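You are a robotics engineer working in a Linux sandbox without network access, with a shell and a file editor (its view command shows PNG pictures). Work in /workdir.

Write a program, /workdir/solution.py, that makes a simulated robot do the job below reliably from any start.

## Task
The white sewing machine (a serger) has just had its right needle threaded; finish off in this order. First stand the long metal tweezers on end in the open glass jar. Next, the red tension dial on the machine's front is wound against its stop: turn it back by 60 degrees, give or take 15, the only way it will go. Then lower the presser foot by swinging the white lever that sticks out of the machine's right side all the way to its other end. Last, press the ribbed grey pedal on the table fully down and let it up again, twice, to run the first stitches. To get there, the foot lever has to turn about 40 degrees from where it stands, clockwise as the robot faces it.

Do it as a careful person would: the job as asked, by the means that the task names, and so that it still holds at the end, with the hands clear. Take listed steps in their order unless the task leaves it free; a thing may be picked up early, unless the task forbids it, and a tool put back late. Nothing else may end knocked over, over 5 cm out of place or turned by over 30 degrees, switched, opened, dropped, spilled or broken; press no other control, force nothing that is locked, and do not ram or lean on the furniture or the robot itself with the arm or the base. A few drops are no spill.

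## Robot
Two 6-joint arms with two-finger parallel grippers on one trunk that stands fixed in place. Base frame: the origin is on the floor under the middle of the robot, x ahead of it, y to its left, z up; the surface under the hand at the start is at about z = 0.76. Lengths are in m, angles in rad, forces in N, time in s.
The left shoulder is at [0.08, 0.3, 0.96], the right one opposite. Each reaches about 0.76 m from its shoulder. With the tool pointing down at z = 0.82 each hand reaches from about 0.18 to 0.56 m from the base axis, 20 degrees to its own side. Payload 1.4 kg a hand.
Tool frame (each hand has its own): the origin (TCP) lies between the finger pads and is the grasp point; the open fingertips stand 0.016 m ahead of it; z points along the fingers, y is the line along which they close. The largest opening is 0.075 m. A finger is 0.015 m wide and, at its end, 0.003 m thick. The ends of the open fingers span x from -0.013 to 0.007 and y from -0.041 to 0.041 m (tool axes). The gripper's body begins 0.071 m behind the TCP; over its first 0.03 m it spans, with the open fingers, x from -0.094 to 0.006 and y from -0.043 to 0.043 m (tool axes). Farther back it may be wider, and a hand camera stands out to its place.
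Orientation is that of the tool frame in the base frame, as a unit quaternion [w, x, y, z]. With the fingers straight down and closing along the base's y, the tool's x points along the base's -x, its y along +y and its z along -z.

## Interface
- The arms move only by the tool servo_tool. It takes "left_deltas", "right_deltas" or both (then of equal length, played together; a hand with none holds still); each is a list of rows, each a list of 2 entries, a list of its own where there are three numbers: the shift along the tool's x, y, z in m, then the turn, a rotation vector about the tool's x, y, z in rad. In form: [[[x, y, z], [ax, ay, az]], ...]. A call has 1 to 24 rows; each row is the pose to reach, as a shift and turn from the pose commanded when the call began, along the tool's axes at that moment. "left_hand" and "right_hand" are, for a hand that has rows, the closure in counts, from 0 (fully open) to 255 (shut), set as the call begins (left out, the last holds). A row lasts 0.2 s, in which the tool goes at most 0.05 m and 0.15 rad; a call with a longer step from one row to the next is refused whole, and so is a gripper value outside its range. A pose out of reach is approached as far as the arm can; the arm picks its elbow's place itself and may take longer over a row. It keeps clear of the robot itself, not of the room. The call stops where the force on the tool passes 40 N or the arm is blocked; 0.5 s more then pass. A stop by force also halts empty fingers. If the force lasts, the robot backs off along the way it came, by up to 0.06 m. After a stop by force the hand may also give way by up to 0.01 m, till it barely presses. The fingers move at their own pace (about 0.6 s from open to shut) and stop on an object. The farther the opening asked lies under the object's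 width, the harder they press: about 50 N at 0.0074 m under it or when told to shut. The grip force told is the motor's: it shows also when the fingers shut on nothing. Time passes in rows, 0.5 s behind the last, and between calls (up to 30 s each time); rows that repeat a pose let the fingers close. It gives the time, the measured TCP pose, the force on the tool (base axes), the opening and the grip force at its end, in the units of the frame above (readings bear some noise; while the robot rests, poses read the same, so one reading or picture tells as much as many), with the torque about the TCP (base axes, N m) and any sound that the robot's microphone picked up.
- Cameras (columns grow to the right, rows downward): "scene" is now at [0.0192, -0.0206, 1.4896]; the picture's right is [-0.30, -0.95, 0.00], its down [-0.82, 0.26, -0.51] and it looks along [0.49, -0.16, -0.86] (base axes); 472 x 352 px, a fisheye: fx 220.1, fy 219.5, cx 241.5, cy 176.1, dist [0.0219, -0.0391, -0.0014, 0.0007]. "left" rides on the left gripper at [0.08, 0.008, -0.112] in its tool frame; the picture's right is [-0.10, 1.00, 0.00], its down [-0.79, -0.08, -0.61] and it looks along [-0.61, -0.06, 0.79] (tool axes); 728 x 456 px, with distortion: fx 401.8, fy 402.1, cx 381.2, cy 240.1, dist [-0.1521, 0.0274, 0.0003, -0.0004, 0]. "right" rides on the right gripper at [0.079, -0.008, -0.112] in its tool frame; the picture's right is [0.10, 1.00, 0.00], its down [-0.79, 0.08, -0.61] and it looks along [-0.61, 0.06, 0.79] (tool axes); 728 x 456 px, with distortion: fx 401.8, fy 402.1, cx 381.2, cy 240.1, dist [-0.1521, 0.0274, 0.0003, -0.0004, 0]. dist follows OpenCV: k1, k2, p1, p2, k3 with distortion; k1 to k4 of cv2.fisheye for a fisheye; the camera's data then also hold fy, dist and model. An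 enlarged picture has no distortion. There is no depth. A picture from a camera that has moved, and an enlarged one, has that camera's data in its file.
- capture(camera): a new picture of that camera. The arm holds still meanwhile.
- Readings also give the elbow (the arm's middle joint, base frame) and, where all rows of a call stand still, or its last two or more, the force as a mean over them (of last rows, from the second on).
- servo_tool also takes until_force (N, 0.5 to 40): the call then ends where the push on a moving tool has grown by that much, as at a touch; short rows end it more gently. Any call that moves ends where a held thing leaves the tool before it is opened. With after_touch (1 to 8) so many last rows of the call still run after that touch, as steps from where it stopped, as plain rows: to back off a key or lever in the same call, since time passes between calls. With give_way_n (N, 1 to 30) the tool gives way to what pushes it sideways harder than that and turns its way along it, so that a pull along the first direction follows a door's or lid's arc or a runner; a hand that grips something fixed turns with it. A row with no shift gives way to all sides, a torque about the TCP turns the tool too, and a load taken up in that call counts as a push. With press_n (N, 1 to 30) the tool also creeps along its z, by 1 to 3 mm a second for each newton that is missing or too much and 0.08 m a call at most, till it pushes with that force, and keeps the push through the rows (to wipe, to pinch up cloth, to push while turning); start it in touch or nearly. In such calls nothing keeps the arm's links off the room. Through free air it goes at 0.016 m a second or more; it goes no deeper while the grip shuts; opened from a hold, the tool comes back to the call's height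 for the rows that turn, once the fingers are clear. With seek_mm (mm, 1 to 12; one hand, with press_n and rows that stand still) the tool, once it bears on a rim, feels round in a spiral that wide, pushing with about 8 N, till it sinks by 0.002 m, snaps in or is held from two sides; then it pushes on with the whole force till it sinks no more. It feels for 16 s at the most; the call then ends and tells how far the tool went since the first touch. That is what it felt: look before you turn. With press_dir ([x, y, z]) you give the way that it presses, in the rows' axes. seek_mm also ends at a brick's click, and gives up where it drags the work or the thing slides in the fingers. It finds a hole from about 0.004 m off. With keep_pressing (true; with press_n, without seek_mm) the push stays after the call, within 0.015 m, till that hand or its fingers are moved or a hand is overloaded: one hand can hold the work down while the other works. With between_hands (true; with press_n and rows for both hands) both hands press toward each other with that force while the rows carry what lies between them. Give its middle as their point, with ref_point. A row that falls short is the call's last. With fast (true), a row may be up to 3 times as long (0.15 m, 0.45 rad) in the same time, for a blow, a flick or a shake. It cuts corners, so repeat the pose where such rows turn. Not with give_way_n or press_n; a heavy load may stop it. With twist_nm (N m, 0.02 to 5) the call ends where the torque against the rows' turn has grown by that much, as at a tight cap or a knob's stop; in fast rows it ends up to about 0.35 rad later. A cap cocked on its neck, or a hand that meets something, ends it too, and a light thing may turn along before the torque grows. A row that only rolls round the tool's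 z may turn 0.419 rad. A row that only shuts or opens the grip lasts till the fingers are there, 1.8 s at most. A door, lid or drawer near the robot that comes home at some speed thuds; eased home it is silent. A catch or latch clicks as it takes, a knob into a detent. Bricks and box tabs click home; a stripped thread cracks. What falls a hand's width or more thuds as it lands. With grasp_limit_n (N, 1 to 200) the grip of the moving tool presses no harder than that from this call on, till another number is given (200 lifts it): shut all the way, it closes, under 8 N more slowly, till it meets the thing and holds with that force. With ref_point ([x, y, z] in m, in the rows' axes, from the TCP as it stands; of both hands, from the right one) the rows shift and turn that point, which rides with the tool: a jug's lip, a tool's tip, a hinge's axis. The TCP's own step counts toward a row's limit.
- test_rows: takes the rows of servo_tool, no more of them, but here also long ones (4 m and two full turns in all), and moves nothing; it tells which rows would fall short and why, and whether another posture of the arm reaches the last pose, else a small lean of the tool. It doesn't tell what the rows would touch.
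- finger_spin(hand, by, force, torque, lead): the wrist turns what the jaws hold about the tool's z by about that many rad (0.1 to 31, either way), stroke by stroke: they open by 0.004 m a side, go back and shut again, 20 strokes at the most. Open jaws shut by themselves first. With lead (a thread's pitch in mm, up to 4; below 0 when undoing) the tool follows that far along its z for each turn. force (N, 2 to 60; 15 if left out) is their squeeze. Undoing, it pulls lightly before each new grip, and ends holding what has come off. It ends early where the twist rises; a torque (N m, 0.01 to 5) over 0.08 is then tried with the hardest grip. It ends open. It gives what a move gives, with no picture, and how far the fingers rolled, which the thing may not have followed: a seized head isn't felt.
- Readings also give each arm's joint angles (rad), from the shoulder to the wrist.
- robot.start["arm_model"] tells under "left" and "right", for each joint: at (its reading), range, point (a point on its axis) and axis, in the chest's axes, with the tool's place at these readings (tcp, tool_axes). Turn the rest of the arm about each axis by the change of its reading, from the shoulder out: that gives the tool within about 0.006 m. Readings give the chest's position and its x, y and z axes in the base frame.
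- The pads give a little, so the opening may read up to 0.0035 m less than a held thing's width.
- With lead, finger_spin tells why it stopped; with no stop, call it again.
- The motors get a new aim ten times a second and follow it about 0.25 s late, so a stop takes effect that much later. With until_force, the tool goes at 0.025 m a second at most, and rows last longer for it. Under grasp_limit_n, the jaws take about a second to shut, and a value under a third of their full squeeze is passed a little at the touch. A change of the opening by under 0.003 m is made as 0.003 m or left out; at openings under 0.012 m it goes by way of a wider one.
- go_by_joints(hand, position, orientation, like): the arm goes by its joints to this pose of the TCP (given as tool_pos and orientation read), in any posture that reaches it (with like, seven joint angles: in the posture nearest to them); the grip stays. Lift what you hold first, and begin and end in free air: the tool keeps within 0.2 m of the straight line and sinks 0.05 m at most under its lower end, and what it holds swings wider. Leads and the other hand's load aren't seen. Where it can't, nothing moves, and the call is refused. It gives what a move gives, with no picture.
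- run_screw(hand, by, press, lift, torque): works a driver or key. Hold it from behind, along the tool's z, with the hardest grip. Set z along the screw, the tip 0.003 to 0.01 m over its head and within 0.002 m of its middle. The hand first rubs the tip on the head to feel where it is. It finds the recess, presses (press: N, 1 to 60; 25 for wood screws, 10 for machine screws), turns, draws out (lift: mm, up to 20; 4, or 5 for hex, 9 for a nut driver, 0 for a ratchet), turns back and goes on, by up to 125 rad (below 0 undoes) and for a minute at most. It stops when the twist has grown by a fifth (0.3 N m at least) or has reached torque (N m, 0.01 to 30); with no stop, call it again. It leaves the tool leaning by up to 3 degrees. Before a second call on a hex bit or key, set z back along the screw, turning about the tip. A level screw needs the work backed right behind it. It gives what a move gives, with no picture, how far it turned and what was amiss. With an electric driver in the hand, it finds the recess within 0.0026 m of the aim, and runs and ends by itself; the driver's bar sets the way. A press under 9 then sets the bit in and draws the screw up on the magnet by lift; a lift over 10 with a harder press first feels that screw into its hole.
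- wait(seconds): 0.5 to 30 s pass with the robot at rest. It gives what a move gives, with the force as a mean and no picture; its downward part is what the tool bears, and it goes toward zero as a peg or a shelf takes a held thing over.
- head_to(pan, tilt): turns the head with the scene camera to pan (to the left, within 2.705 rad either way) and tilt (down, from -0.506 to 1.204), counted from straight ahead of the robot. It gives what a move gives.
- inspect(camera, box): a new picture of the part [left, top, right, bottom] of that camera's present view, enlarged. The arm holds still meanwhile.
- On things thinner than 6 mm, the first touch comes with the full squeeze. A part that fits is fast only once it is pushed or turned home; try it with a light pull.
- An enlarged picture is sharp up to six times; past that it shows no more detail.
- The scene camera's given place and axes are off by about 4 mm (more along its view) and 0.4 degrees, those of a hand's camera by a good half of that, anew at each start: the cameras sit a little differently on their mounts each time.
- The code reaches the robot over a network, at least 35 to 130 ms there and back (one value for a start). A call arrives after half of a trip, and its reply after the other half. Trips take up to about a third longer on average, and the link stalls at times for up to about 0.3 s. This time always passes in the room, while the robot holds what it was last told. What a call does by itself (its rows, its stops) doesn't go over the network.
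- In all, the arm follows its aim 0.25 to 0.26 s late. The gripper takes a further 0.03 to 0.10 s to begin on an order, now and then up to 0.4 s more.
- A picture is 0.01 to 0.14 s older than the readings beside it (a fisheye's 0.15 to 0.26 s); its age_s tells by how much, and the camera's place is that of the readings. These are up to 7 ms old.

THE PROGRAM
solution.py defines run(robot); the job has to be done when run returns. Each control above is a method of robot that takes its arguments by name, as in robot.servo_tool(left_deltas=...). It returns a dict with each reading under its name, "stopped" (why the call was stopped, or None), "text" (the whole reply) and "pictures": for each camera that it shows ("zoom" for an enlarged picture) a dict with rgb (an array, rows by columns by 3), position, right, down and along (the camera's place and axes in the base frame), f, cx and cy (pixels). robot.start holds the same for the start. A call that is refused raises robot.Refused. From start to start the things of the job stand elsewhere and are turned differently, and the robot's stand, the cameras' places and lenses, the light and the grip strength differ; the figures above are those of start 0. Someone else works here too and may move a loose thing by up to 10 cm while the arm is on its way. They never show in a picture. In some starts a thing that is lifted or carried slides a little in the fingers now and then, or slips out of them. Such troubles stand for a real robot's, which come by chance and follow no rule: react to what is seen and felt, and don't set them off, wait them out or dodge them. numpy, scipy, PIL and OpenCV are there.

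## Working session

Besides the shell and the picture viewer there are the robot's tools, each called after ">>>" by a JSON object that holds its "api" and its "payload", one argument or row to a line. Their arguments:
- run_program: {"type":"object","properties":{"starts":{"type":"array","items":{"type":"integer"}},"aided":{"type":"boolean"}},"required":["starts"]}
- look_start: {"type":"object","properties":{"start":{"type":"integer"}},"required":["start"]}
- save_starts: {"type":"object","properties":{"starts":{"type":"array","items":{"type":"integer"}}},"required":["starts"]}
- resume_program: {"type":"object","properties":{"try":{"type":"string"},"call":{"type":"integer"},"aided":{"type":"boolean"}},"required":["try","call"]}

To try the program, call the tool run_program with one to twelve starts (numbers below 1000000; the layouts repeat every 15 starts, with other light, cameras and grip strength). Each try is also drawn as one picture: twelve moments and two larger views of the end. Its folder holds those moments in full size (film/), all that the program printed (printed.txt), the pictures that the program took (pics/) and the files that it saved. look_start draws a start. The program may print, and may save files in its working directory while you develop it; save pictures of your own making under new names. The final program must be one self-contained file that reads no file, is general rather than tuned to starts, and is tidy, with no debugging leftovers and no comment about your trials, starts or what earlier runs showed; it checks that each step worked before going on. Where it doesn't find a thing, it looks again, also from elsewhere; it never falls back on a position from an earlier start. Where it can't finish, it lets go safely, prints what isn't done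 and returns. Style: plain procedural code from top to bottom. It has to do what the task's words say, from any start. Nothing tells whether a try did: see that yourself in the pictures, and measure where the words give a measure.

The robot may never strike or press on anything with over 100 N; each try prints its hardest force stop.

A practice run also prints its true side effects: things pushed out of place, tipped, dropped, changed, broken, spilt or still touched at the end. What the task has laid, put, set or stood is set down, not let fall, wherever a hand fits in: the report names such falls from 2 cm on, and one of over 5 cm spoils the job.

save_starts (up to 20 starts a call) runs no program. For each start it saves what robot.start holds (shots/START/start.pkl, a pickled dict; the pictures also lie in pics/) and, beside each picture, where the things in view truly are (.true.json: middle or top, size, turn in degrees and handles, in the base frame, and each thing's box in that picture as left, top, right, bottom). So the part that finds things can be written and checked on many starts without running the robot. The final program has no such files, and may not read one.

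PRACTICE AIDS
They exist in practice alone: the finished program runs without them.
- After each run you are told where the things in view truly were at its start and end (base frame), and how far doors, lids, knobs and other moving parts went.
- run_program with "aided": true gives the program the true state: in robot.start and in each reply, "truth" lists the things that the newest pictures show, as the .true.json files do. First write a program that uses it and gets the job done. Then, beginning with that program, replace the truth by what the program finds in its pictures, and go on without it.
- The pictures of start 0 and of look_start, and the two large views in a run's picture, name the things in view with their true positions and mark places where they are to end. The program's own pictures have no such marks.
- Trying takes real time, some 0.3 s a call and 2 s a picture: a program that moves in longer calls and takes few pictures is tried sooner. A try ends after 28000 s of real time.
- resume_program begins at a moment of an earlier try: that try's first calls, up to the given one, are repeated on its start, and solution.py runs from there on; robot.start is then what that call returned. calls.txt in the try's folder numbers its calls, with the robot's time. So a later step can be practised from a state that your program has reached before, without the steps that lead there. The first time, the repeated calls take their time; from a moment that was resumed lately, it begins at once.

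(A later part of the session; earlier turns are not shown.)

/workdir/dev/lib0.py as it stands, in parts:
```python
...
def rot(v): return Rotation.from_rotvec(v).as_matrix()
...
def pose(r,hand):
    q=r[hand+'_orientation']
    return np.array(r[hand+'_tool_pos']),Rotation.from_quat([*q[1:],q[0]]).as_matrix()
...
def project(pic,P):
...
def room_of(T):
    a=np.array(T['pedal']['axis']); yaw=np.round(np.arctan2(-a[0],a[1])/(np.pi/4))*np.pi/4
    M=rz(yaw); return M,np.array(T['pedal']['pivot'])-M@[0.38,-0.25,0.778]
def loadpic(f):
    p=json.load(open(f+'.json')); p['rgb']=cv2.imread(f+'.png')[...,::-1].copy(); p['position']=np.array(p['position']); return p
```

>>> {"api": "run_program", "payload": {
  "starts": [1,2,4,5,8,10,12,13],
  "aided": true
}}

```text
start 1: the program ran to its end; ended at 15 s after 20 calls; force stops 0; side effects: none; picture: runs/005_start1/film.png
truly, at the start (base frame, m): button jar middle [0.263, -0.118, 0.809], turned 39.0 degrees; foot lever middle [0.662, -0.258, 0.951], turned to 36.0 degrees (shut -8.0, open 36.0); pedal middle [0.442, -0.35, 0.797], turned to -0.0 degrees (shut 0.0, open 12.0); foot control middle [0.442, -0.35, 0.769], turned -90.0 degrees; woven swatch middle [0.44, 0.269, 0.761], its own corners [[0.374, 0.309, 0.761], [0.38, 0.224, 0.761], [0.505, 0.23, 0.761], [0.499, 0.314, 0.761]], 100% lying open; woven swatch middle [0.445, 0.384, 0.761], its own corners [[0.386, 0.433, 0.761], [0.379, 0.349, 0.761], [0.503, 0.335, 0.761], [0.51, 0.419, 0.761]], 100% lying open; front cover middle [0.517, -0.18, 0.786], turned to 90.0 degrees (shut 0.0, open 90.0); lint brush middle [0.571, 0.369, 0.765], turned -85.0 degrees; jersey swatch middle [0.44, 0.494, 0.76], its own corners [[0.375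, 0.535, 0.76], [0.379, 0.45, 0.76], [0.504, 0.454, 0.76], [0.5, 0.538, 0.76]], 100% lying open; pin dish middle [0.595, 0.222, 0.771], turned -90.0 degrees; serger plug middle [0.435, -0.535, 0.801], turned -90.0 degrees; tailors chalk middle [0.553, 0.485, 0.763], turned -90.0 degrees; needle pack middle [0.635, 0.3, 0.763], turned -96.0 degrees; needle pack middle [0.639, 0.355, 0.763], turned -89.0 degrees; differential feed dial middle [0.666, -0.239, 0.815], turned to 0.0 degrees (shut -60.0, open 60.0); serger cord middle [0.644, -0.41, 0.792]
truly, at the end (base frame, m): tweezers middle [0.271, -0.312, 0.764], turned -103.0 degrees; button jar middle [0.263, -0.118, 0.809], turned 39.0 degrees; red tension dial middle [0.591, -0.122, 1.026], turned to -60.0 degrees (shut -60.0, open 60.0); foot lever middle [0.662, -0.258, 0.951], turned to 36.0 degrees (shut -8.0, open 36.0); pedal middle [0.442, -0.35, 0.797], turned to -0.0 degrees (shut 0.0, open 12.0); tweezer leg middle [0.267, -0.303, 0.764], turned to -0.0 degrees (shut 0.0, open 5.0); woven swatch middle [0.44, 0.269, 0.761], its own corners [[0.374, 0.309, 0.761], [0.38, 0.224, 0.761], [0.505, 0.23, 0.761], [0.499, 0.314, 0.761]], 100% lying open; foot control middle [0.442, -0.35, 0.769], turned -90.0 degrees; woven swatch middle [0.445, 0.384, 0.761], its own corners [[0.386, 0.433, 0.761], [0.379, 0.349, 0.761], [0.503, 0.335, 0.761], [0.51, 0.419, 0.761]], 100% lying open; blue tension dial middle [0.591, -0.201, 1.026], turned to -0.0 degrees (shut -60.0, open 60.0); yellow tension dial middle [0.591, -0.175, 1.026], turned to -0.0 degrees (shut -60.0, open 60.0); green tension dial middle [0.591, -0.148, 1.026], turned to -0.0 degrees (shut -60.0, open 60.0); front cover middle [0.517, -0.18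, 0.786], turned to 90.0 degrees (shut 0.0, open 90.0); jersey swatch middle [0.44, 0.494, 0.76], its own corners [[0.375, 0.535, 0.76], [0.379, 0.45, 0.76], [0.504, 0.454, 0.76], [0.5, 0.538, 0.76]], 100% lying open; lint brush middle [0.571, 0.369, 0.765], turned -85.0 degrees; looper air button middle [0.614, -0.185, 0.86], slid to -0.0 (shut 0.0, open 0.002)
truly, parts that move: foot lever turns from -8 (shut) to 36 (open) degrees: 36 at the start, 36 to 36 on the way, 36 at the end; pedal turns from 0 (shut) to 12 (open) degrees: -0 at the start, -0 to -0 on the way, -0 at the end; front cover turns from 0 (shut) to 90 (open) degrees: 90 at the start, 90 to 90 on the way, 90 at the end; differential feed dial turns from -60 (shut) to 60 (open) degrees: 0 at the start, 0 to 0 on the way, 0 at the end; looper fine-tuning knob turns from -90 (shut) to 50 (open) degrees: -0 at the start, -0 to -0 on the way, -0 at the end; tweezer leg turns from 0 (shut) to 5 (open) degrees: -0 at the start, -0 to -0 on the way, -0 at the end; red tension dial turns from -60 (shut) to 60 (open) degrees: -60 at the start, -60 to -60 on the way, -60 at the end; blue tension dial turns from -60 (shut) to 60 (open) degrees: -0 at the start, -0 to -0 on the way, -0 at the end

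start 2: the program ran to its end; ended at 15 s after 20 calls; force stops 0; side effects: none; picture: runs/005_start2/film.png
truly, at the start (base frame, m): button jar middle [0.256, -0.054, 0.809], turned -169.0 degrees; foot lever middle [0.762, -0.258, 0.951], turned to 36.0 degrees (shut -8.0, open 36.0); pedal middle [0.542, -0.35, 0.797], turned to -0.0 degrees (shut 0.0, open 12.0); woven swatch middle [0.54, 0.269, 0.761], its own corners [[0.474, 0.309, 0.761], [0.48, 0.224, 0.761], [0.605, 0.23, 0.761], [0.599, 0.314, 0.761]], 100% lying open; foot control middle [0.542, -0.35, 0.769], turned -90.0 degrees; woven swatch middle [0.545, 0.384, 0.761], its own corners [[0.486, 0.433, 0.761], [0.479, 0.349, 0.761], [0.603, 0.335, 0.761], [0.61, 0.419, 0.761]], 100% lying open; front cover middle [0.617, -0.18, 0.786], turned to 90.0 degrees (shut 0.0, open 90.0); jersey swatch middle [0.54, 0.494, 0.76], its own corners [[0.475, 0.535, 0.76], [0.479, 0.45, 0.76], [0.604, 0.454, 0.76], [0.6, 0.538, 0.76]], 100% lying open; serger plug middle [0.535, -0.535, 0.801], turned -90.0 degrees; lint brush middle [0.671, 0.369, 0.765], turned -85.0 degrees; pin dish middle [0.695, 0.222, 0.771], turned -90.0 degrees; fabric offcut middle [0.545, 0.572, 0.761], its own corners [[0.497, 0.582, 0.761], [0.501, 0.558, 0.761], [0.593, 0.563, 0.761], [0.588, 0.588, 0.761]], 100% lying open; threading lever middle [0.696, -0.15, 0.823], turned to -0.0 degrees (shut 0.0, open 80.0); needle pack middle [0.735, 0.3, 0.763], turned -96.0 degrees; fabric offcut middle [0.544, 0.611, 0.761], its own corners [[0.5, 0.633, 0.761], [0.498, 0.609, 0.761], [0.588, 0.591, 0.761], [0.59, 0.615, 0.761]], 100% lying open; needle pack middle [0.739, 0.355, 0.763], turned -89.0 degrees
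truly, at the end (base frame, m): tweezers middle [0.301, -0.307, 0.764], turned -78.0 degrees; button jar middle [0.256, -0.054, 0.809], turned -169.0 degrees; red tension dial middle [0.691, -0.122, 1.026], turned to -60.0 degrees (shut -60.0, open 60.0); foot lever middle [0.762, -0.258, 0.951], turned to 36.0 degrees (shut -8.0, open 36.0); pedal middle [0.542, -0.35, 0.797], turned to -0.0 degrees (shut 0.0, open 12.0); tweezer leg middle [0.294, -0.301, 0.764], turned to -0.0 degrees (shut 0.0, open 5.0); woven swatch middle [0.54, 0.269, 0.761], its own corners [[0.474, 0.309, 0.761], [0.48, 0.224, 0.761], [0.605, 0.23, 0.761], [0.599, 0.314, 0.761]], 100% lying open; woven swatch middle [0.545, 0.384, 0.761], its own corners [[0.486, 0.433, 0.761], [0.479, 0.349, 0.761], [0.603, 0.335, 0.761], [0.61, 0.419, 0.761]], 100% lying open; foot control middle [0.542, -0.35, 0.769], turned -90.0 degrees; jersey swatch middle [0.54, 0.494, 0.76], its own corners [[0.475, 0.535, 0.76], [0.479, 0.45, 0.76], [0.604, 0.454, 0.76], [0.6, 0.538, 0.76]], 100% lying open; serger plug middle [0.535, -0.535, 0.801], turned -90.0 degrees; blue tension dial middle [0.691, -0.201, 1.026], turned to -0.0 degrees (shut -60.0, open 60.0); yellow tension dial middle [0.691, -0.175, 1.026], turned to -0.0 degrees (shut -60.0, open 60.0); front cover middle [0.617, -0.18, 0.786], turned to 90.0 degrees (shut 0.0, open 90.0); green tension dial middle [0.691, -0.148, 1.026], turned to -0.0 degrees (shut -60.0, open 60.0); fabric offcut middle [0.545, 0.572, 0.761], its own corners [[0.497, 0.582, 0.761], [0.501, 0.558, 0.761], [0.593, 0.563, 0.761], [0.588, 0.588, 0.761]], 100% lying open
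truly, parts that move: foot lever turns from -8 (shut) to 36 (open) degrees: 36 at the start, 36 to 36 on the way, 36 at the end; pedal turns from 0 (shut) to 12 (open) degrees: -0 at the start, -0 to -0 on the way, -0 at the end; front cover turns from 0 (shut) to 90 (open) degrees: 90 at the start, 90 to 90 on the way, 90 at the end; threading lever turns from 0 (shut) to 80 (open) degrees: -0 at the start, -0 to -0 on the way, -0 at the end; red tension dial turns from -60 (shut) to 60 (open) degrees: -60 at the start, -60 to -60 on the way, -60 at the end; blue tension dial turns from -60 (shut) to 60 (open) degrees: -0 at the start, -0 to -0 on the way, -0 at the end; yellow tension dial turns from -60 (shut) to 60 (open) degrees: -0 at the start, -0 to -0 on the way, -0 at the end; green tension dial turns from -60 (shut) to 60 (open) degrees: -0 at the start, -0 to -0 on the way, -0 at the end

start 4: the program ran to its end; ended at 16 s after 20 calls; force stops 0; side effects: none; picture: runs/005_start4/film.png
truly, at the start (base frame, m): button jar middle [0.267, -0.251, 0.809], turned -171.0 degrees; foot lever middle [0.357, -0.651, 0.951], turned to 36.0 degrees (shut -8.0, open 36.0); pedal middle [0.136, -0.56, 0.797], turned to -0.0 degrees (shut 0.0, open 12.0); feed dog middle [0.484, -0.463, 0.869], slid to 0.0 (shut -0.003, open 0.003); needle bar middle [0.483, -0.466, 0.927], slid to 0.0 (shut 0.0, open 0.025); presser foot middle [0.497, -0.477, 0.892], slid to 0.005 (shut -0.001, open 0.005); front cover middle [0.309, -0.493, 0.786], turned to 90.0 degrees (shut 0.0, open 90.0); white thread tail middle [0.543, -0.486, 0.872]; serger middle [0.455, -0.599, 1.005], turned -135.0 degrees; woven swatch middle [0.572, -0.121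, 0.761], its own corners [[0.554, -0.046, 0.761], [0.498, -0.11, 0.761], [0.59, -0.194, 0.761], [0.645, -0.13, 0.761]], 100% lying open; pin dish middle [0.648, -0.264, 0.771], turned -135.0 degrees; pin cushion middle [0.658, -0.423, 0.783], turned -135.0 degrees; needle pack middle [0.732, -0.237, 0.763], turned -141.0 degrees; woven swatch middle [0.656, -0.043, 0.761], its own corners [[0.65, 0.034, 0.761], [0.585, -0.021, 0.761], [0.663, -0.119, 0.761], [0.728, -0.064, 0.761]], 100% lying open; laminated threading chart middle [0.726, -0.502, 0.896], turned -135.0 degrees; foot control middle [0.136, -0.56, 0.769], turned -135.0 degrees
truly, at the end (base frame, m): button jar middle [0.267, -0.251, 0.809], turned -171.0 degrees; red tension dial middle [0.402, -0.504, 1.026], turned to -60.0 degrees (shut -60.0, open 60.0); foot lever middle [0.357, -0.651, 0.951], turned to 36.0 degrees (shut -8.0, open 36.0); pedal middle [0.136, -0.56, 0.797], turned to -0.0 degrees (shut 0.0, open 12.0); needle air button middle [0.499, -0.415, 0.983], slid to -0.0 (shut 0.0, open 0.003); green tension dial middle [0.383, -0.523, 1.026], turned to -0.0 degrees (shut -60.0, open 60.0); yellow tension dial middle [0.365, -0.541, 1.026], turned to -0.0 degrees (shut -60.0, open 60.0); needle bar middle [0.483, -0.466, 0.927], slid to 0.0 (shut 0.0, open 0.025); feed dog middle [0.484, -0.463, 0.869], slid to 0.0 (shut -0.003, open 0.003); presser foot middle [0.497, -0.477, 0.892], slid to 0.005 (shut -0.001, open 0.005); front cover middle [0.309, -0.493, 0.786], turned to 90.0 degrees (shut 0.0, open 90.0); looper fine-tuning knob middle [0.434, -0.554, 0.878], turned to -0.0 degrees (shut -90.0, open 50.0); serger middle [0.455, -0.599, 1.005], turned -135.0 degrees; stitch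 length dial middle [0.374, -0.639, 0.89], turned to 0.0 degrees (shut -60.0, open 60.0); differential feed dial middle [0.373, -0.64, 0.815], turned to 0.0 degrees (shut -60.0, open 60.0); woven swatch middle [0.572, -0.121, 0.761], its own corners [[0.554, -0.046, 0.761], [0.498, -0.11, 0.761], [0.59, -0.194, 0.761], [0.645, -0.13, 0.761]], 100% lying open
truly, parts that move: foot lever turns from -8 (shut) to 36 (open) degrees: 36 at the start, 36 to 36 on the way, 36 at the end; pedal turns from 0 (shut) to 12 (open) degrees: -0 at the start, -0 to -0 on the way, -0 at the end; feed dog slides from -3 (shut) to 3 (open) mm: 0 at the start, 0 to 0 on the way, 0 at the end; needle bar slides from 0 (shut) to 25 (open) mm: 0 at the start, 0 to 0 on the way, 0 at the end; presser foot slides from -1 (shut) to 5 (open) mm: 5 at the start, 5 to 5 on the way, 5 at the end; front cover turns from 0 (shut) to 90 (open) degrees: 90 at the start, 90 to 90 on the way, 90 at the end; red tension dial turns from -60 (shut) to 60 (open) degrees: -60 at the start, -60 to -60 on the way, -60 at the end; green tension dial turns from -60 (shut) to 60 (open) degrees: -0 at the start, -0 to -0 on the way, -0 at the end

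start 5: the program ran to its end; ended at 15 s after 20 calls; force stops 0; side effects: none; picture: runs/005_start5/film.png
truly, at the start (base frame, m): tweezers middle [0.224, -0.035, 0.764], turned 115.0 degrees; button jar middle [0.315, 0.172, 0.809], turned -115.0 degrees; foot lever middle [0.58, 0.357, 0.951], turned to 36.0 degrees (shut -8.0, open 36.0); pedal middle [0.489, 0.136, 0.797], turned to -0.0 degrees (shut 0.0, open 12.0); front cover middle [0.422, 0.309, 0.786], turned to 90.0 degrees (shut 0.0, open 90.0); feed dog middle [0.392, 0.484, 0.869], slid to 0.0 (shut -0.003, open 0.003); needle bar middle [0.395, 0.483, 0.927], slid to 0.0 (shut 0.0, open 0.025); presser foot middle [0.406, 0.497, 0.892], slid to 0.005 (shut -0.001, open 0.005); tweezer leg middle [0.233, -0.039, 0.764], turned to -0.0 degrees (shut 0.0, open 5.0); serger middle [0.529, 0.455, 1.005], turned -45.0 degrees; white thread tail middle [0.415, 0.543, 0.872]; foot control middle [0.49, 0.136, 0.769], turned -45.0 degrees; foot control cord middle [0.64, 0.304, 0.788]; pin dish middle [0.193, 0.648, 0.771], turned -45.0 degrees; serger cord middle [0.675, 0.236, 0.792]; woven swatch middle [0.05, 0.572, 0.761], its own corners [[-0.025, 0.554, 0.761], [0.039, 0.498, 0.761], [0.124, 0.59, 0.761], [0.06, 0.645, 0.761]], 100% lying open
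truly, at the end (base frame, m): button jar middle [0.315, 0.172, 0.809], turned -115.0 degrees; foot lever middle [0.58, 0.357, 0.951], turned to 36.0 degrees (shut -8.0, open 36.0); pedal middle [0.489, 0.136, 0.797], turned to -0.0 degrees (shut 0.0, open 12.0); needle bar middle [0.395, 0.483, 0.927], slid to 0.0 (shut 0.0, open 0.025); front cover middle [0.422, 0.309, 0.786], turned to 90.0 degrees (shut 0.0, open 90.0); feed dog middle [0.392, 0.484, 0.869], slid to 0.0 (shut -0.003, open 0.003); presser foot middle [0.406, 0.497, 0.892], slid to 0.005 (shut -0.001, open 0.005); serger middle [0.529, 0.455, 1.005], turned -45.0 degrees; stitch length dial middle [0.568, 0.374, 0.89], turned to 0.0 degrees (shut -60.0, open 60.0); white thread tail middle [0.415, 0.543, 0.872]; differential feed dial middle [0.569, 0.373, 0.815], turned to 0.0 degrees (shut -60.0, open 60.0); foot control middle [0.49, 0.136, 0.769], turned -45.0 degrees; handwheel middle [0.62, 0.415, 0.875], turned to 0.0 degrees (shut 0.0, open 360.0); foot control cord middle [0.64, 0.304, 0.788]; serger cord middle [0.675, 0.236, 0.792]; workbook middle [0.466, 0.704, 0.897], turned -45.0 degrees
truly, parts that move: foot lever turns from -8 (shut) to 36 (open) degrees: 36 at the start, 36 to 36 on the way, 36 at the end; pedal turns from 0 (shut) to 12 (open) degrees: -0 at the start, -0 to -0 on the way, -0 at the end; front cover turns from 0 (shut) to 90 (open) degrees: 90 at the start, 90 to 90 on the way, 90 at the end; feed dog slides from -3 (shut) to 3 (open) mm: 0 at the start, 0 to 0 on the way, 0 at the end; needle bar slides from 0 (shut) to 25 (open) mm: 0 at the start, 0 to 0 on the way, 0 at the end; presser foot slides from -1 (shut) to 5 (open) mm: 5 at the start, 5 to 5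 on the way, 5 at the end; tweezer leg turns from 0 (shut) to 5 (open) degrees: -0 at the start, -0 to -0 on the way, -0 at the end; red tension dial turns from -60 (shut) to 60 (open) degrees: -60 at the start, -60 to -60 on the way, -60 at the end

start 8: the program ran to its end; ended at 14 s after 20 calls; force stops 0; side effects: none; picture: runs/005_start8/film.png
truly, at the start (base frame, m): button jar middle [0.35, -0.09, 0.809], turned 61.0 degrees; red tension dial middle [0.591, -0.022, 1.026], turned to -60.0 degrees (shut -60.0, open 60.0); foot lever middle [0.662, -0.158, 0.951], turned to 36.0 degrees (shut -8.0, open 36.0); pedal middle [0.442, -0.25, 0.797], turned to -0.0 degrees (shut 0.0, open 12.0); foot control middle [0.442, -0.25, 0.769], turned -90.0 degrees; woven swatch middle [0.44, 0.369, 0.761], its own corners [[0.374, 0.409, 0.761], [0.38, 0.324, 0.761], [0.505, 0.33, 0.761], [0.499, 0.414, 0.761]], 100% lying open; serger plug middle [0.435, -0.435, 0.801], turned -90.0 degrees; woven swatch middle [0.445, 0.484, 0.761], its own corners [[0.386, 0.533, 0.761], [0.379, 0.449, 0.761], [0.503, 0.435, 0.761], [0.51, 0.519, 0.761]], 100% lying open; pin dish middle [0.595, 0.322, 0.771], turned -90.0 degrees; serger cord middle [0.644, -0.31, 0.792]; lint brush middle [0.571, 0.469, 0.765], turned -85.0 degrees; front cover middle [0.517, -0.08, 0.786], turned to 90.0 degrees (shut 0.0, open 90.0); needle pack middle [0.635, 0.4, 0.763], turned -96.0 degrees; foot control cord middle [0.667, -0.238, 0.788]; thread cone middle [0.662, -0.429, 0.84], turned -20.0 degrees; looper air button middle [0.614, -0.085, 0.86], slid to -0.0 (shut 0.0, open 0.002)
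truly, at the end (base frame, m): tweezers middle [0.257, -0.29, 0.764], turned -134.0 degrees; button jar middle [0.35, -0.09, 0.809], turned 61.0 degrees; red tension dial middle [0.591, -0.022, 1.026], turned to -60.0 degrees (shut -60.0, open 60.0); foot lever middle [0.662, -0.158, 0.951], turned to 36.0 degrees (shut -8.0, open 36.0); pedal middle [0.442, -0.25, 0.797], turned to -0.0 degrees (shut 0.0, open 12.0); tweezer leg middle [0.258, -0.281, 0.764], turned to -0.0 degrees (shut 0.0, open 5.0); woven swatch middle [0.44, 0.369, 0.761], its own corners [[0.374, 0.409, 0.761], [0.38, 0.324, 0.761], [0.505, 0.33, 0.761], [0.499, 0.414, 0.761]], 100% lying open; foot control middle [0.442, -0.25, 0.769], turned -90.0 degrees; woven swatch middle [0.445, 0.484, 0.761], its own corners [[0.386, 0.533, 0.761], [0.379, 0.449, 0.761], [0.503, 0.435, 0.761], [0.51, 0.519, 0.761]], 100% lying open; needle air button middle [0.596, 0.11, 0.983], slid to -0.0 (shut 0.0, open 0.003); blue tension dial middle [0.591, -0.101, 1.026], turned to -0.0 degrees (shut -60.0, open 60.0); pin dish middle [0.595, 0.322, 0.771], turned -90.0 degrees; yellow tension dial middle [0.591, -0.075, 1.026], turned to -0.0 degrees (shut -60.0, open 60.0); front cover middle [0.517, -0.08, 0.786], turned to 90.0 degrees (shut 0.0, open 90.0); lint brush middle [0.571, 0.469, 0.765], turned -85.0 degrees; green tension dial middle [0.591, -0.048, 1.026], turned to -0.0 degrees (shut -60.0, open 60.0)
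truly, parts that move: red tension dial turns from -60 (shut) to 60 (open) degrees: -60 at the start, -60 to -60 on the way, -60 at the end; foot lever turns from -8 (shut) to 36 (open) degrees: 36 at the start, 36 to 36 on the way, 36 at the end; pedal turns from 0 (shut) to 12 (open) degrees: -0 at the start, -0 to -0 on the way, -0 at the end; front cover turns from 0 (shut) to 90 (open) degrees: 90 at the start, 90 to 90 on the way, 90 at the end; looper air button slides from 0 (shut) to 2 (open) mm: -0 at the start, -0 to -0 on the way, -0 at the end; green tension dial turns from -60 (shut) to 60 (open) degrees: -0 at the start, -0 to -0 on the way, -0 at the end; needle bar slides from 0 (shut) to 25 (open) mm: 0 at the start, 0 to 0 on the way, 0 at the end; tweezer leg turns from 0 (shut) to 5 (open) degrees: -0 at the start, -0 to -0 on the way, -0 at the end

start 10: the program ran to its end; ended at 15 s after 20 calls; force stops 0; side effects: none; picture: runs/005_start10/film.png
truly, at the start (base frame, m): tweezers middle [0.255, -0.492, 0.764], turned -123.0 degrees; button jar middle [0.416, -0.25, 0.809], turned -31.0 degrees; foot lever middle [0.498, -0.721, 0.951], turned to 36.0 degrees (shut -8.0, open 36.0); pedal middle [0.277, -0.631, 0.797], turned to -0.0 degrees (shut 0.0, open 12.0); foot control middle [0.278, -0.631, 0.769], turned -135.0 degrees; serger plug middle [0.141, -0.757, 0.801], turned -135.0 degrees; tweezer leg middle [0.254, -0.483, 0.764], turned to -0.0 degrees (shut 0.0, open 5.0); front cover middle [0.45, -0.564, 0.786], turned to 90.0 degrees (shut 0.0, open 90.0); serger cord middle [0.378, -0.816, 0.792]; thread cone middle [0.306, -0.912, 0.84], turned -65.0 degrees; cherry board top [0.311, -0.86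, 0.782], turned -135.0 degrees; handwheel middle [0.557, -0.762, 0.875], turned to 0.0 degrees (shut 0.0, open 360.0); thread cone middle [0.398, -0.946, 0.84], turned -135.0 degrees; serger middle [0.596, -0.67, 1.005], turned -135.0 degrees
truly, at the end (base frame, m): button jar middle [0.416, -0.25, 0.809], turned -31.0 degrees; red tension dial middle [0.543, -0.575, 1.026], turned to -60.0 degrees (shut -60.0, open 60.0); foot lever middle [0.498, -0.721, 0.951], turned to 36.0 degrees (shut -8.0, open 36.0); pedal middle [0.277, -0.631, 0.797], turned to -0.0 degrees (shut 0.0, open 12.0); tweezer leg middle [0.254, -0.483, 0.764], turned to -0.0 degrees (shut 0.0, open 5.0); front cover middle [0.45, -0.564, 0.786], turned to 90.0 degrees (shut 0.0, open 90.0); green tension dial middle [0.525, -0.593, 1.026], turned to -0.0 degrees (shut -60.0, open 60.0); yellow tension dial middle [0.506, -0.612, 1.026], turned to -0.0 degrees (shut -60.0, open 60.0); needle air button middle [0.641, -0.485, 0.983], slid to -0.0 (shut 0.0, open 0.003); blue tension dial middle [0.487, -0.631, 1.026], turned to -0.0 degrees (shut -60.0, open 60.0); needle bar middle [0.625, -0.537, 0.927], slid to 0.0 (shut 0.0, open 0.025); foot control middle [0.278, -0.631, 0.769], turned -135.0 degrees; threading lever middle [0.528, -0.598, 0.823], turned to -0.0 degrees (shut 0.0, open 80.0); feed dog middle [0.626, -0.533, 0.869], slid to 0.0 (shut -0.003, open 0.003); looper air button middle [0.516, -0.636, 0.86], slid to -0.0 (shut 0.0, open 0.002); presser foot middle [0.638, -0.548, 0.892], slid to 0.005 (shut -0.001, open 0.005)
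truly, parts that move: foot lever turns from -8 (shut) to 36 (open) degrees: 36 at the start, 36 to 36 on the way, 36 at the end; pedal turns from 0 (shut) to 12 (open) degrees: -0 at the start, -0 to -0 on the way, -0 at the end; tweezer leg turns from 0 (shut) to 5 (open) degrees: -0 at the start, -0 to -0 on the way, -0 at the end; front cover turns from 0 (shut) to 90 (open) degrees: 90 at the start, 90 to 90 on the way, 90 at the end; handwheel turns from 0 (shut) to 360 (open) degrees: 0 at the start, 0 to 0 on the way, 0 at the end; red tension dial turns from -60 (shut) to 60 (open) degrees: -60 at the start, -60 to -60 on the way, -60 at the end; green tension dial turns from -60 (shut) to 60 (open) degrees: -0 at the start, -0 to -0 on the way, -0 at the end; yellow tension dial turns from -60 (shut) to 60 (open) degrees: -0 at the start, -0 to -0 on the way, -0 at the end

start 12: the program ran to its end; ended at 14 s after 20 calls; force stops 0; side effects: none; picture: runs/005_start12/film.png
truly, at the start (base frame, m): button jar middle [0.349, -0.081, 0.809], turned -129.0 degrees; foot lever middle [0.712, -0.258, 0.951], turned to 36.0 degrees (shut -8.0, open 36.0); pedal middle [0.492, -0.35, 0.797], turned to -0.0 degrees (shut 0.0, open 12.0); woven swatch middle [0.49, 0.269, 0.761], its own corners [[0.424, 0.309, 0.761], [0.43, 0.224, 0.761], [0.555, 0.23, 0.761], [0.549, 0.314, 0.761]], 100% lying open; foot control middle [0.492, -0.35, 0.769], turned -90.0 degrees; woven swatch middle [0.495, 0.384, 0.761], its own corners [[0.436, 0.433, 0.761], [0.429, 0.349, 0.761], [0.553, 0.335, 0.761], [0.56, 0.419, 0.761]], 100% lying open; front cover middle [0.567, -0.18, 0.786], turned to 90.0 degrees (shut 0.0, open 90.0); jersey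 swatch middle [0.49, 0.494, 0.76], its own corners [[0.425, 0.535, 0.76], [0.429, 0.45, 0.76], [0.554, 0.454, 0.76], [0.55, 0.538, 0.76]], 100% lying open; serger plug middle [0.485, -0.535, 0.801], turned -90.0 degrees; lint brush middle [0.621, 0.369, 0.765], turned -85.0 degrees; pin dish middle [0.645, 0.222, 0.771], turned -90.0 degrees; threading lever middle [0.646, -0.15, 0.823], turned to -0.0 degrees (shut 0.0, open 80.0); tailors chalk middle [0.603, 0.485, 0.763], turned -90.0 degrees; needle pack middle [0.685, 0.3, 0.763], turned -96.0 degrees; fabric offcut middle [0.495, 0.572, 0.761], its own corners [[0.447, 0.582, 0.761], [0.451, 0.558, 0.761], [0.543, 0.563, 0.761], [0.538, 0.588, 0.761]], 100% lying open; needle pack middle [0.689, 0.355, 0.763], turned -89.0 degrees
truly, at the end (base frame, m): tweezers middle [0.254, -0.199, 0.764], turned -77.0 degrees; button jar middle [0.349, -0.081, 0.809], turned -129.0 degrees; red tension dial middle [0.641, -0.122, 1.026], turned to -60.0 degrees (shut -60.0, open 60.0); foot lever middle [0.712, -0.258, 0.951], turned to 36.0 degrees (shut -8.0, open 36.0); pedal middle [0.492, -0.35, 0.797], turned to -0.0 degrees (shut 0.0, open 12.0); woven swatch middle [0.49, 0.269, 0.761], its own corners [[0.424, 0.309, 0.761], [0.43, 0.224, 0.761], [0.555, 0.23, 0.761], [0.549, 0.314, 0.761]], 100% lying open; foot control middle [0.492, -0.35, 0.769], turned -90.0 degrees; woven swatch middle [0.495, 0.384, 0.761], its own corners [[0.436, 0.433, 0.761], [0.429, 0.349, 0.761], [0.553, 0.335, 0.761], [0.56, 0.419, 0.761]], 100% lying open; blue tension dial middle [0.641, -0.201, 1.026], turned to -0.0 degrees (shut -60.0, open 60.0); jersey swatch middle [0.49, 0.494, 0.76], its own corners [[0.425, 0.535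, 0.76], [0.429, 0.45, 0.76], [0.554, 0.454, 0.76], [0.55, 0.538, 0.76]], 100% lying open; serger plug middle [0.485, -0.535, 0.801], turned -90.0 degrees; yellow tension dial middle [0.641, -0.175, 1.026], turned to -0.0 degrees (shut -60.0, open 60.0); front cover middle [0.567, -0.18, 0.786], turned to 90.0 degrees (shut 0.0, open 90.0); green tension dial middle [0.641, -0.148, 1.026], turned to -0.0 degrees (shut -60.0, open 60.0); lint brush middle [0.621, 0.369, 0.765], turned -85.0 degrees; looper air button middle [0.664, -0.185, 0.86], slid to -0.0 (shut 0.0, open 0.002)
truly, parts that move: foot lever turns from -8 (shut) to 36 (open) degrees: 36 at the start, 36 to 36 on the way, 36 at the end; pedal turns from 0 (shut) to 12 (open) degrees: -0 at the start, -0 to -0 on the way, -0 at the end; front cover turns from 0 (shut) to 90 (open) degrees: 90 at the start, 90 to 90 on the way, 90 at the end; threading lever turns from 0 (shut) to 80 (open) degrees: -0 at the start, -0 to -0 on the way, -0 at the end; red tension dial turns from -60 (shut) to 60 (open) degrees: -60 at the start, -60 to -60 on the way, -60 at the end; blue tension dial turns from -60 (shut) to 60 (open) degrees: -0 at the start, -0 to -0 on the way, -0 at the end; yellow tension dial turns from -60 (shut) to 60 (open) degrees: -0 at the start, -0 to -0 on the way, -0 at the end; green tension dial turns from -60 (shut) to 60 (open) degrees: -0 at the start, -0 to -0 on the way, -0 at the end

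start 13: the program ran to its end; ended at 17 s after 20 calls; force stops 0; side effects: none; picture: runs/005_start13/film.png
truly, at the start (base frame, m): tweezers middle [0.42, 0.02, 0.764], turned 45.0 degrees; button jar middle [0.245, 0.196, 0.809], turned 107.0 degrees; pedal middle [0.525, 0.171, 0.797], turned to -0.0 degrees (shut 0.0, open 12.0); front cover middle [0.458, 0.344, 0.786], turned to 90.0 degrees (shut 0.0, open 90.0); threading lever middle [0.492, 0.421, 0.823], turned to -0.0 degrees (shut 0.0, open 80.0); looper fine-tuning knob middle [0.519, 0.469, 0.878], turned to -0.0 degrees (shut -90.0, open 50.0); foot control middle [0.525, 0.171, 0.769], turned -45.0 degrees; stitch length dial middle [0.604, 0.409, 0.89], turned to 0.0 degrees (shut -60.0, open 60.0); serger middle [0.564, 0.49, 1.005], turned -45.0 degrees; foot control cord middle [0.676, 0.339, 0.788]; tweezer leg middle [0.419, 0.01, 0.764], turned to -0.0 degrees (shut 0.0, open 5.0); serger cord middle [0.71, 0.272, 0.792]; serger plug middle [0.651, 0.035, 0.801], turned -45.0 degrees; cherry board top [0.754, 0.205, 0.782], turned -45.0 degrees; thread cone middle [0.806, 0.2, 0.84], turned 25.0 degrees; thread cone middle [0.795, 0.463, 0.849], turned 75.0 degrees
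truly, at the end (base frame, m): tweezers middle [0.42, 0.02, 0.764], turned 45.0 degrees; button jar middle [0.245, 0.196, 0.809], turned 107.0 degrees; foot lever middle [0.615, 0.392, 0.951], turned to 36.0 degrees (shut -8.0, open 36.0); pedal middle [0.525, 0.171, 0.797], turned to -0.0 degrees (shut 0.0, open 12.0); front cover middle [0.458, 0.344, 0.786], turned to 90.0 degrees (shut 0.0, open 90.0); threading lever middle [0.492, 0.421, 0.823], turned to -0.0 degrees (shut 0.0, open 80.0); looper air button middle [0.53, 0.41, 0.86], slid to -0.0 (shut 0.0, open 0.002); looper fine-tuning knob middle [0.519, 0.469, 0.878], turned to -0.0 degrees (shut -90.0, open 50.0); serger middle [0.564, 0.49, 1.005], turned -45.0 degrees; stitch length dial middle [0.604, 0.409, 0.89], turned to 0.0 degrees (shut -60.0, open 60.0); foot control middle [0.525, 0.171, 0.769], turned -45.0 degrees; differential feed dial middle [0.605, 0.409, 0.815], turned to 0.0 degrees (shut -60.0, open 60.0); tweezer leg middle [0.419, 0.01, 0.764], turned to -0.0 degrees (shut 0.0, open 5.0); handwheel middle [0.656, 0.451, 0.875], turned to 0.0 degrees (shut 0.0, open 360.0); foot control cord middle [0.676, 0.339, 0.788]; serger cord middle [0.71, 0.272, 0.792]
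truly, parts that move: pedal turns from 0 (shut) to 12 (open) degrees: -0 at the start, -0 to -0 on the way, -0 at the end; front cover turns from 0 (shut) to 90 (open) degrees: 90 at the start, 90 to 90 on the way, 90 at the end; threading lever turns from 0 (shut) to 80 (open) degrees: -0 at the start, -0 to -0 on the way, -0 at the end; looper fine-tuning knob turns from -90 (shut) to 50 (open) degrees: -0 at the start, -0 to -0 on the way, -0 at the end; stitch length dial turns from -60 (shut) to 60 (open) degrees: 0 at the start, 0 to 0 on the way, 0 at the end; tweezer leg turns from 0 (shut) to 5 (open) degrees: -0 at the start, -0 to -0 on the way, -0 at the end; foot lever turns from -8 (shut) to 36 (open) degrees: 36 at the start, 36 to 36 on the way, 36 at the end; red tension dial turns from -60 (shut) to 60 (open) degrees: -60 at the start, -60 to -60 on the way, -60 at the end
```

```bash
cd /workdir
ls runs/005_start1/pics | tr '\n' ' '; python3 -c "
import json
l=json.load(open('runs/005_start1/log.json'));print(l['k']);print(l['a'][:1200].replace('\n',' | '));print(l['right'].replace('\n',' | '))
import cv2,numpy as np,glob
rows=[]
for s in (1,2,4,5,8,10,12,13):
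    fs=sorted(glob.glob(f'runs/005_start{s}/pics/*zoom*.png'))
    ims=[cv2.resize(cv2.imread(f),(300,300),interpolation=cv2.INTER_AREA) for f in fs]
    rows.append(np.hstack(ims))
cv2.imwrite('/tmp/a.png',np.vstack(rows[:4]));cv2.imwrite('/tmp/b.png',np.vstack(rows[4:]))
"
```

```text
000_left.json 000_left.png 000_right.json 000_right.png 000_scene.json 000_scene.png 006_scene.json 006_scene.png 008_scene.json 008_scene.png 009_zoom.json 009_zoom.png 011_scene.json 011_scene.png 012_zoom.json 012_zoom.png 014_scene.json 014_scene.png 015_zoom.json 015_zoom.png 017_scene.json 017_scene.png 018_zoom.json 018_zoom.png 020_scene.json 020_scene.png 021_zoom.json 021_zoom.png []
time: 1.8 | left_tool_pos: [0.294, 0.3018, 0.9759] | left_orientation: [0.004, 0.0, 1.0, 0.003] | left_ft_force: [4.1, -0.6, 1.2] | left_wrist_torque: [-0.02, -0.02, 0.02] | left_finger_gap: 0.075 | left_gripper_force: 0.0 | left_joint angles: [-0.003, 0.014, 0.0, 1.826, 1.293, 1.576, -0.003] | left_elbow: [0.084, 0.2999, 1.2238] | right_tool_pos: [0.2927, -0.2984, 0.9714] | right_orientation: [-0.001, -0.004, 1.0, 0.003] | right_ft_force: [5.8, 0.3, 2.0] | right_wrist_torque: [0.02, -0.07, -0.06] | right_finger_gap: 0.075 | right_gripper_force: 0.0 | right_joint angles: [0.003, 0.019, 0.0, 1.841, 1.283, 1.566, -0.007] | right_elbow: [0.0851, -0.3, 1.224] | left joints allow a turn about the tool's z of: [2.094, -2.094] | right joints allow a turn about the tool's z of: [2.094, -2.094] | chest position: [0.0001, 0.0, 0.9599] | chest axes: [[1.0, 0.0, 0.0], [0.0, 1.0, 0.0], [0.0, 0.0, 1.0]] | head pan, tilt: [-0.773, 1.141]
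time: 4.6 | left_tool_pos: [0.3135, 0.2998, 0.9965] | left_orientation: [0.51, 0.001, 0.86, 0.0] | left_ft_force: [1.0, -1.2, 2.3] | left_wrist_torque: [0.01, 0.03, 0.03] | left_finger_gap: 0.075 | left_gripper_force: 0.1 | left_joint angles: [0.002, -0.902, 0.0, 2.609, 0.365, 1.573, -0.002] | left_elbow: [-0.127, 0.3, 1.1231] | right_tool_pos: [0.3137, -0.3001, 0.9981] | right_orientation: [0.514, -0.001, 0.858, 0.0] | right_ft_force: [0.3, -1.0, 2.8] | right_wrist_torque: [0.0, 0.09, 0.08] | right_finger_gap: 0.075 | right_gripper_force: 0.1 | right_joint angles: [0.0, -0.908, 0.0, 2.609, 0.36, 1.571, -0.002] | right_elbow: [-0.128, -0.3001, 1.1231] | chest position: [0.0001, 0.0, 0.9599] | chest axes: [[1.0, 0.0, 0.0], [0.0, 1.0, 0.0], [0.0, 0.0, 1.0]] | head pan, tilt: [-0.773, 1.141]
```

View /tmp/a.png

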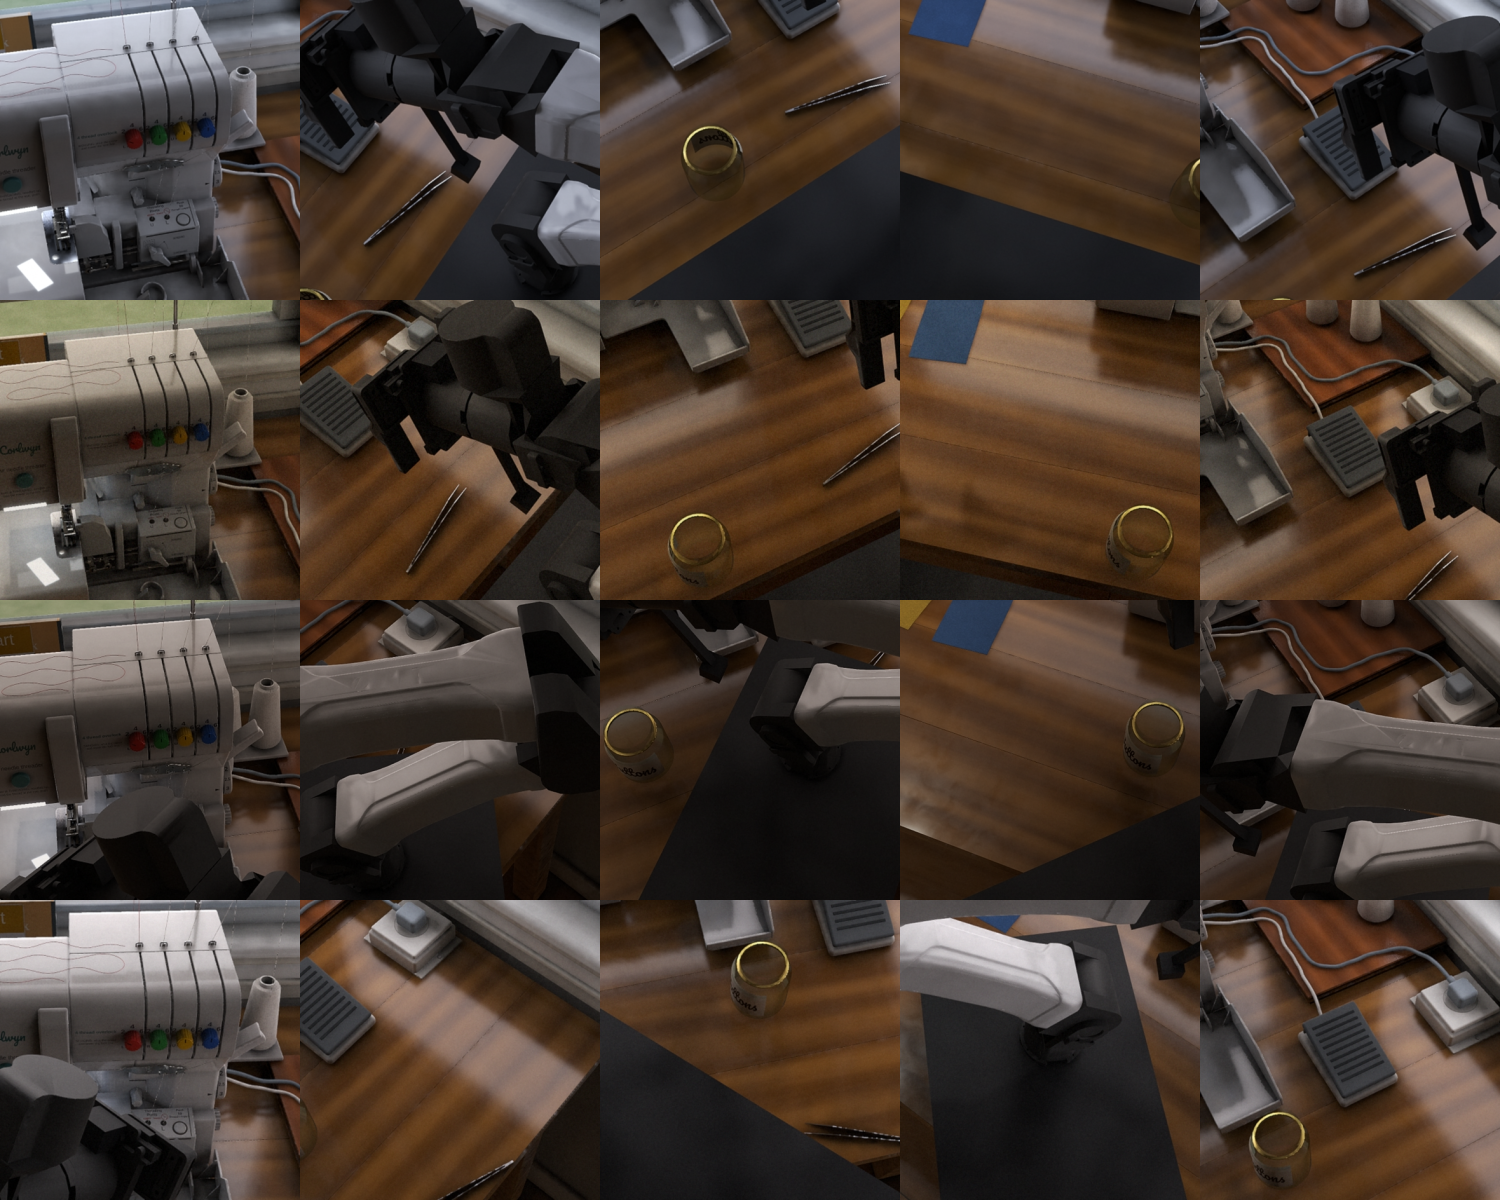

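View /tmp/b.png

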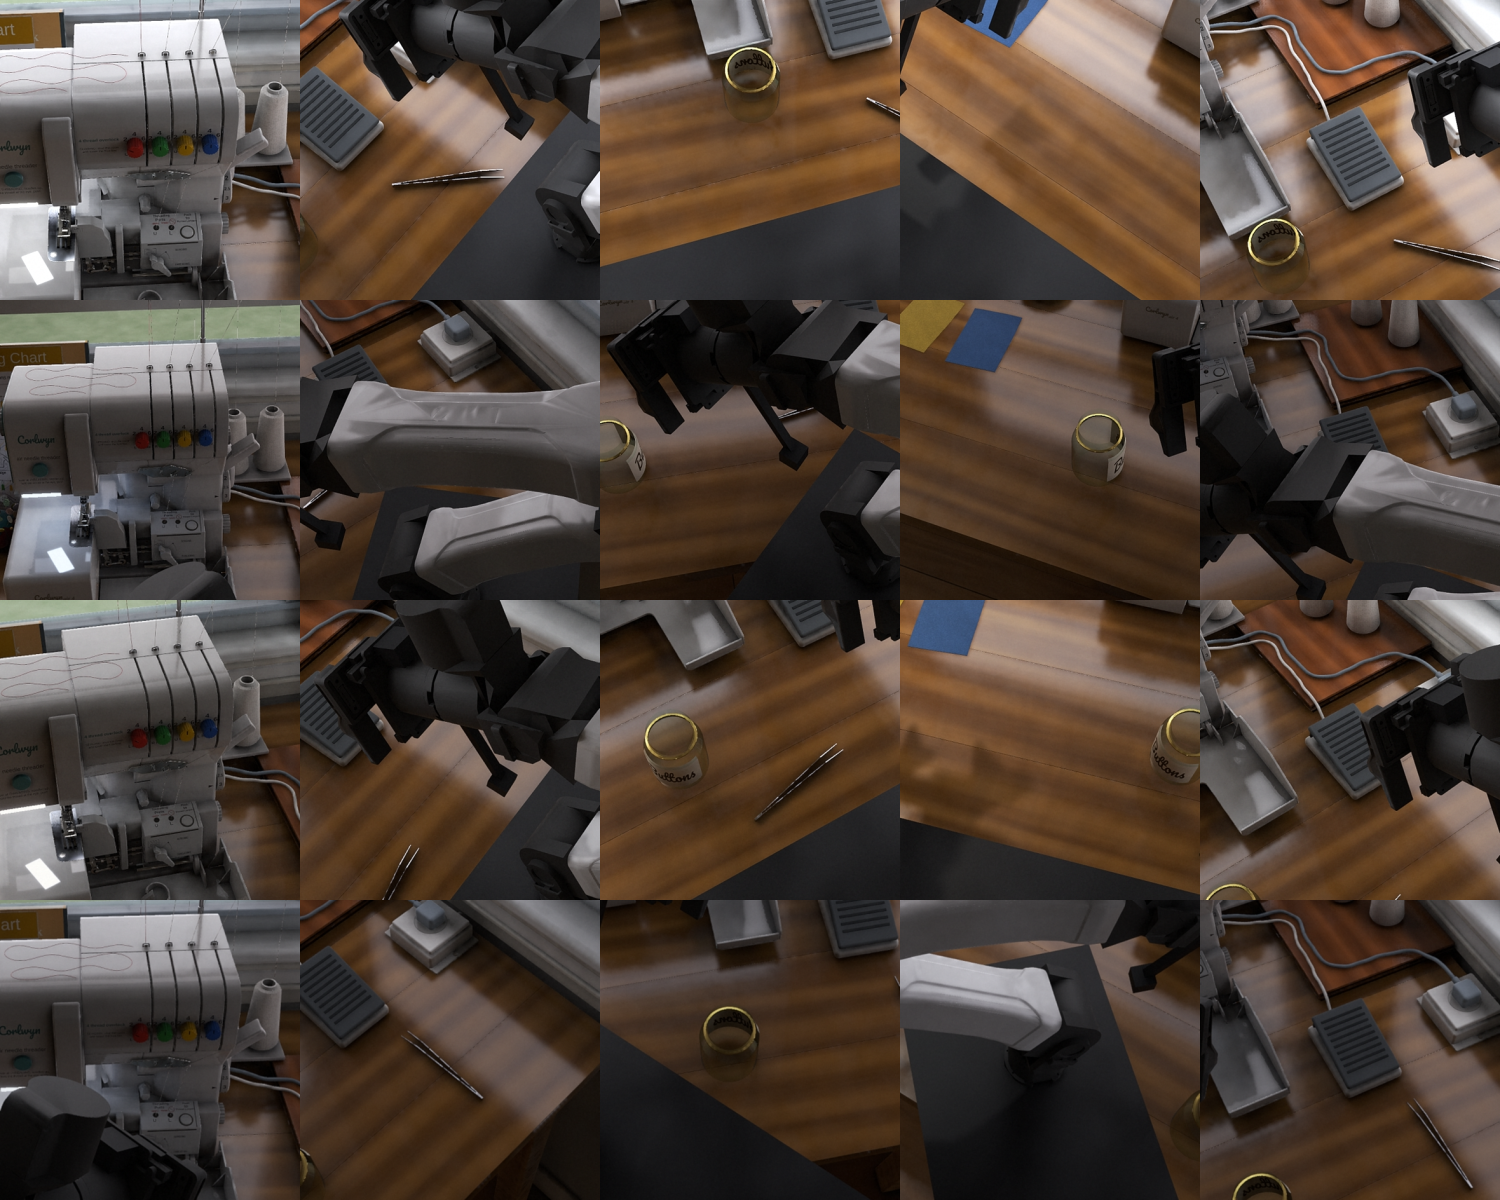

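```bash
cd /workdir; cat > /tmp/t.py <<'E'
import sys; sys.path.insert(0,'/workdir/dev')
from lib0 import *
from scipy.optimize import least_squares
np.set_printoptions(precision=1,suppress=True)
for s in range(15):
    f=f'/workdir/shots/{s}/pics/000_left'; pic=loadpic(f)
    T=[t for t in json.load(open(f+'.true.json'))['things'] if 'swatch' in t['name'] and 'box' in t and t['box'][2]<720]
    if len(T)<2: continue
    d=pickle.load(open(f'/workdir/shots/{s}/start.pkl','rb')); p,R=pose(d,'left')
    def cam(x):
        Q=rot(x[3:]); c=dict(pic); c['position']=p+x[:3]+Q@(pic['position']-p)
        for k in('right','down','along'): c[k]=Q@pic[k]
        return c
    def res(x):
        c=cam(x); o=[]
        for t in T:
            u=project(c,t['corners']); o+=list(np.r_[u.min(0),u.max(0)]-t['box'])
        return np.r_[o,x[:3]*20]
    x=least_squares(res,np.zeros(6)); print(s,len(T),'tcp err mm',x.x[:3]*1000,'rot deg',np.degrees(x.x[3:]),'rms',np.sqrt(np.mean(x.fun**2)).round(2), 'raw',np.abs(res(np.zeros(6))).max().round())
E
python3 /tmp/t.py
```

```text
1 2 tcp err mm [-3.  -6.1 -4.3] rot deg [ 0.6 -2.7  3.6] rms 0.82 raw 10.0
2 3 tcp err mm [-3.5 -2.1  1.5] rot deg [ 2.1 -1.7 -2.6] rms 2.34 raw 21.0
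4 2 tcp err mm [ -3.5 115.5 107. ] rot deg [-0.6 10.5 -1.8] rms 1.13 raw 33.0
6 3 tcp err mm [-0.6  7.3  6.7] rot deg [-2.1 -1.7  0.4] rms 3.06 raw 16.0
7 2 tcp err mm [ 0.4  2.5 -4.5] rot deg [-1.6  3.2 -1.1] rms 1.45 raw 15.0
11 3 tcp err mm [ 0.8  9.8 11.4] rot deg [-6.5  2.2  0.1] rms 3.65 raw 20.0
12 2 tcp err mm [ 1.5 -4.2  1.1] rot deg [-1.1  0.7  1.1] rms 0.55 raw 9.0
14 2 tcp err mm [ 1.9 -1.4  0.3] rot deg [-0.6 -1.3  1.1] rms 0.33 raw 8.0
```

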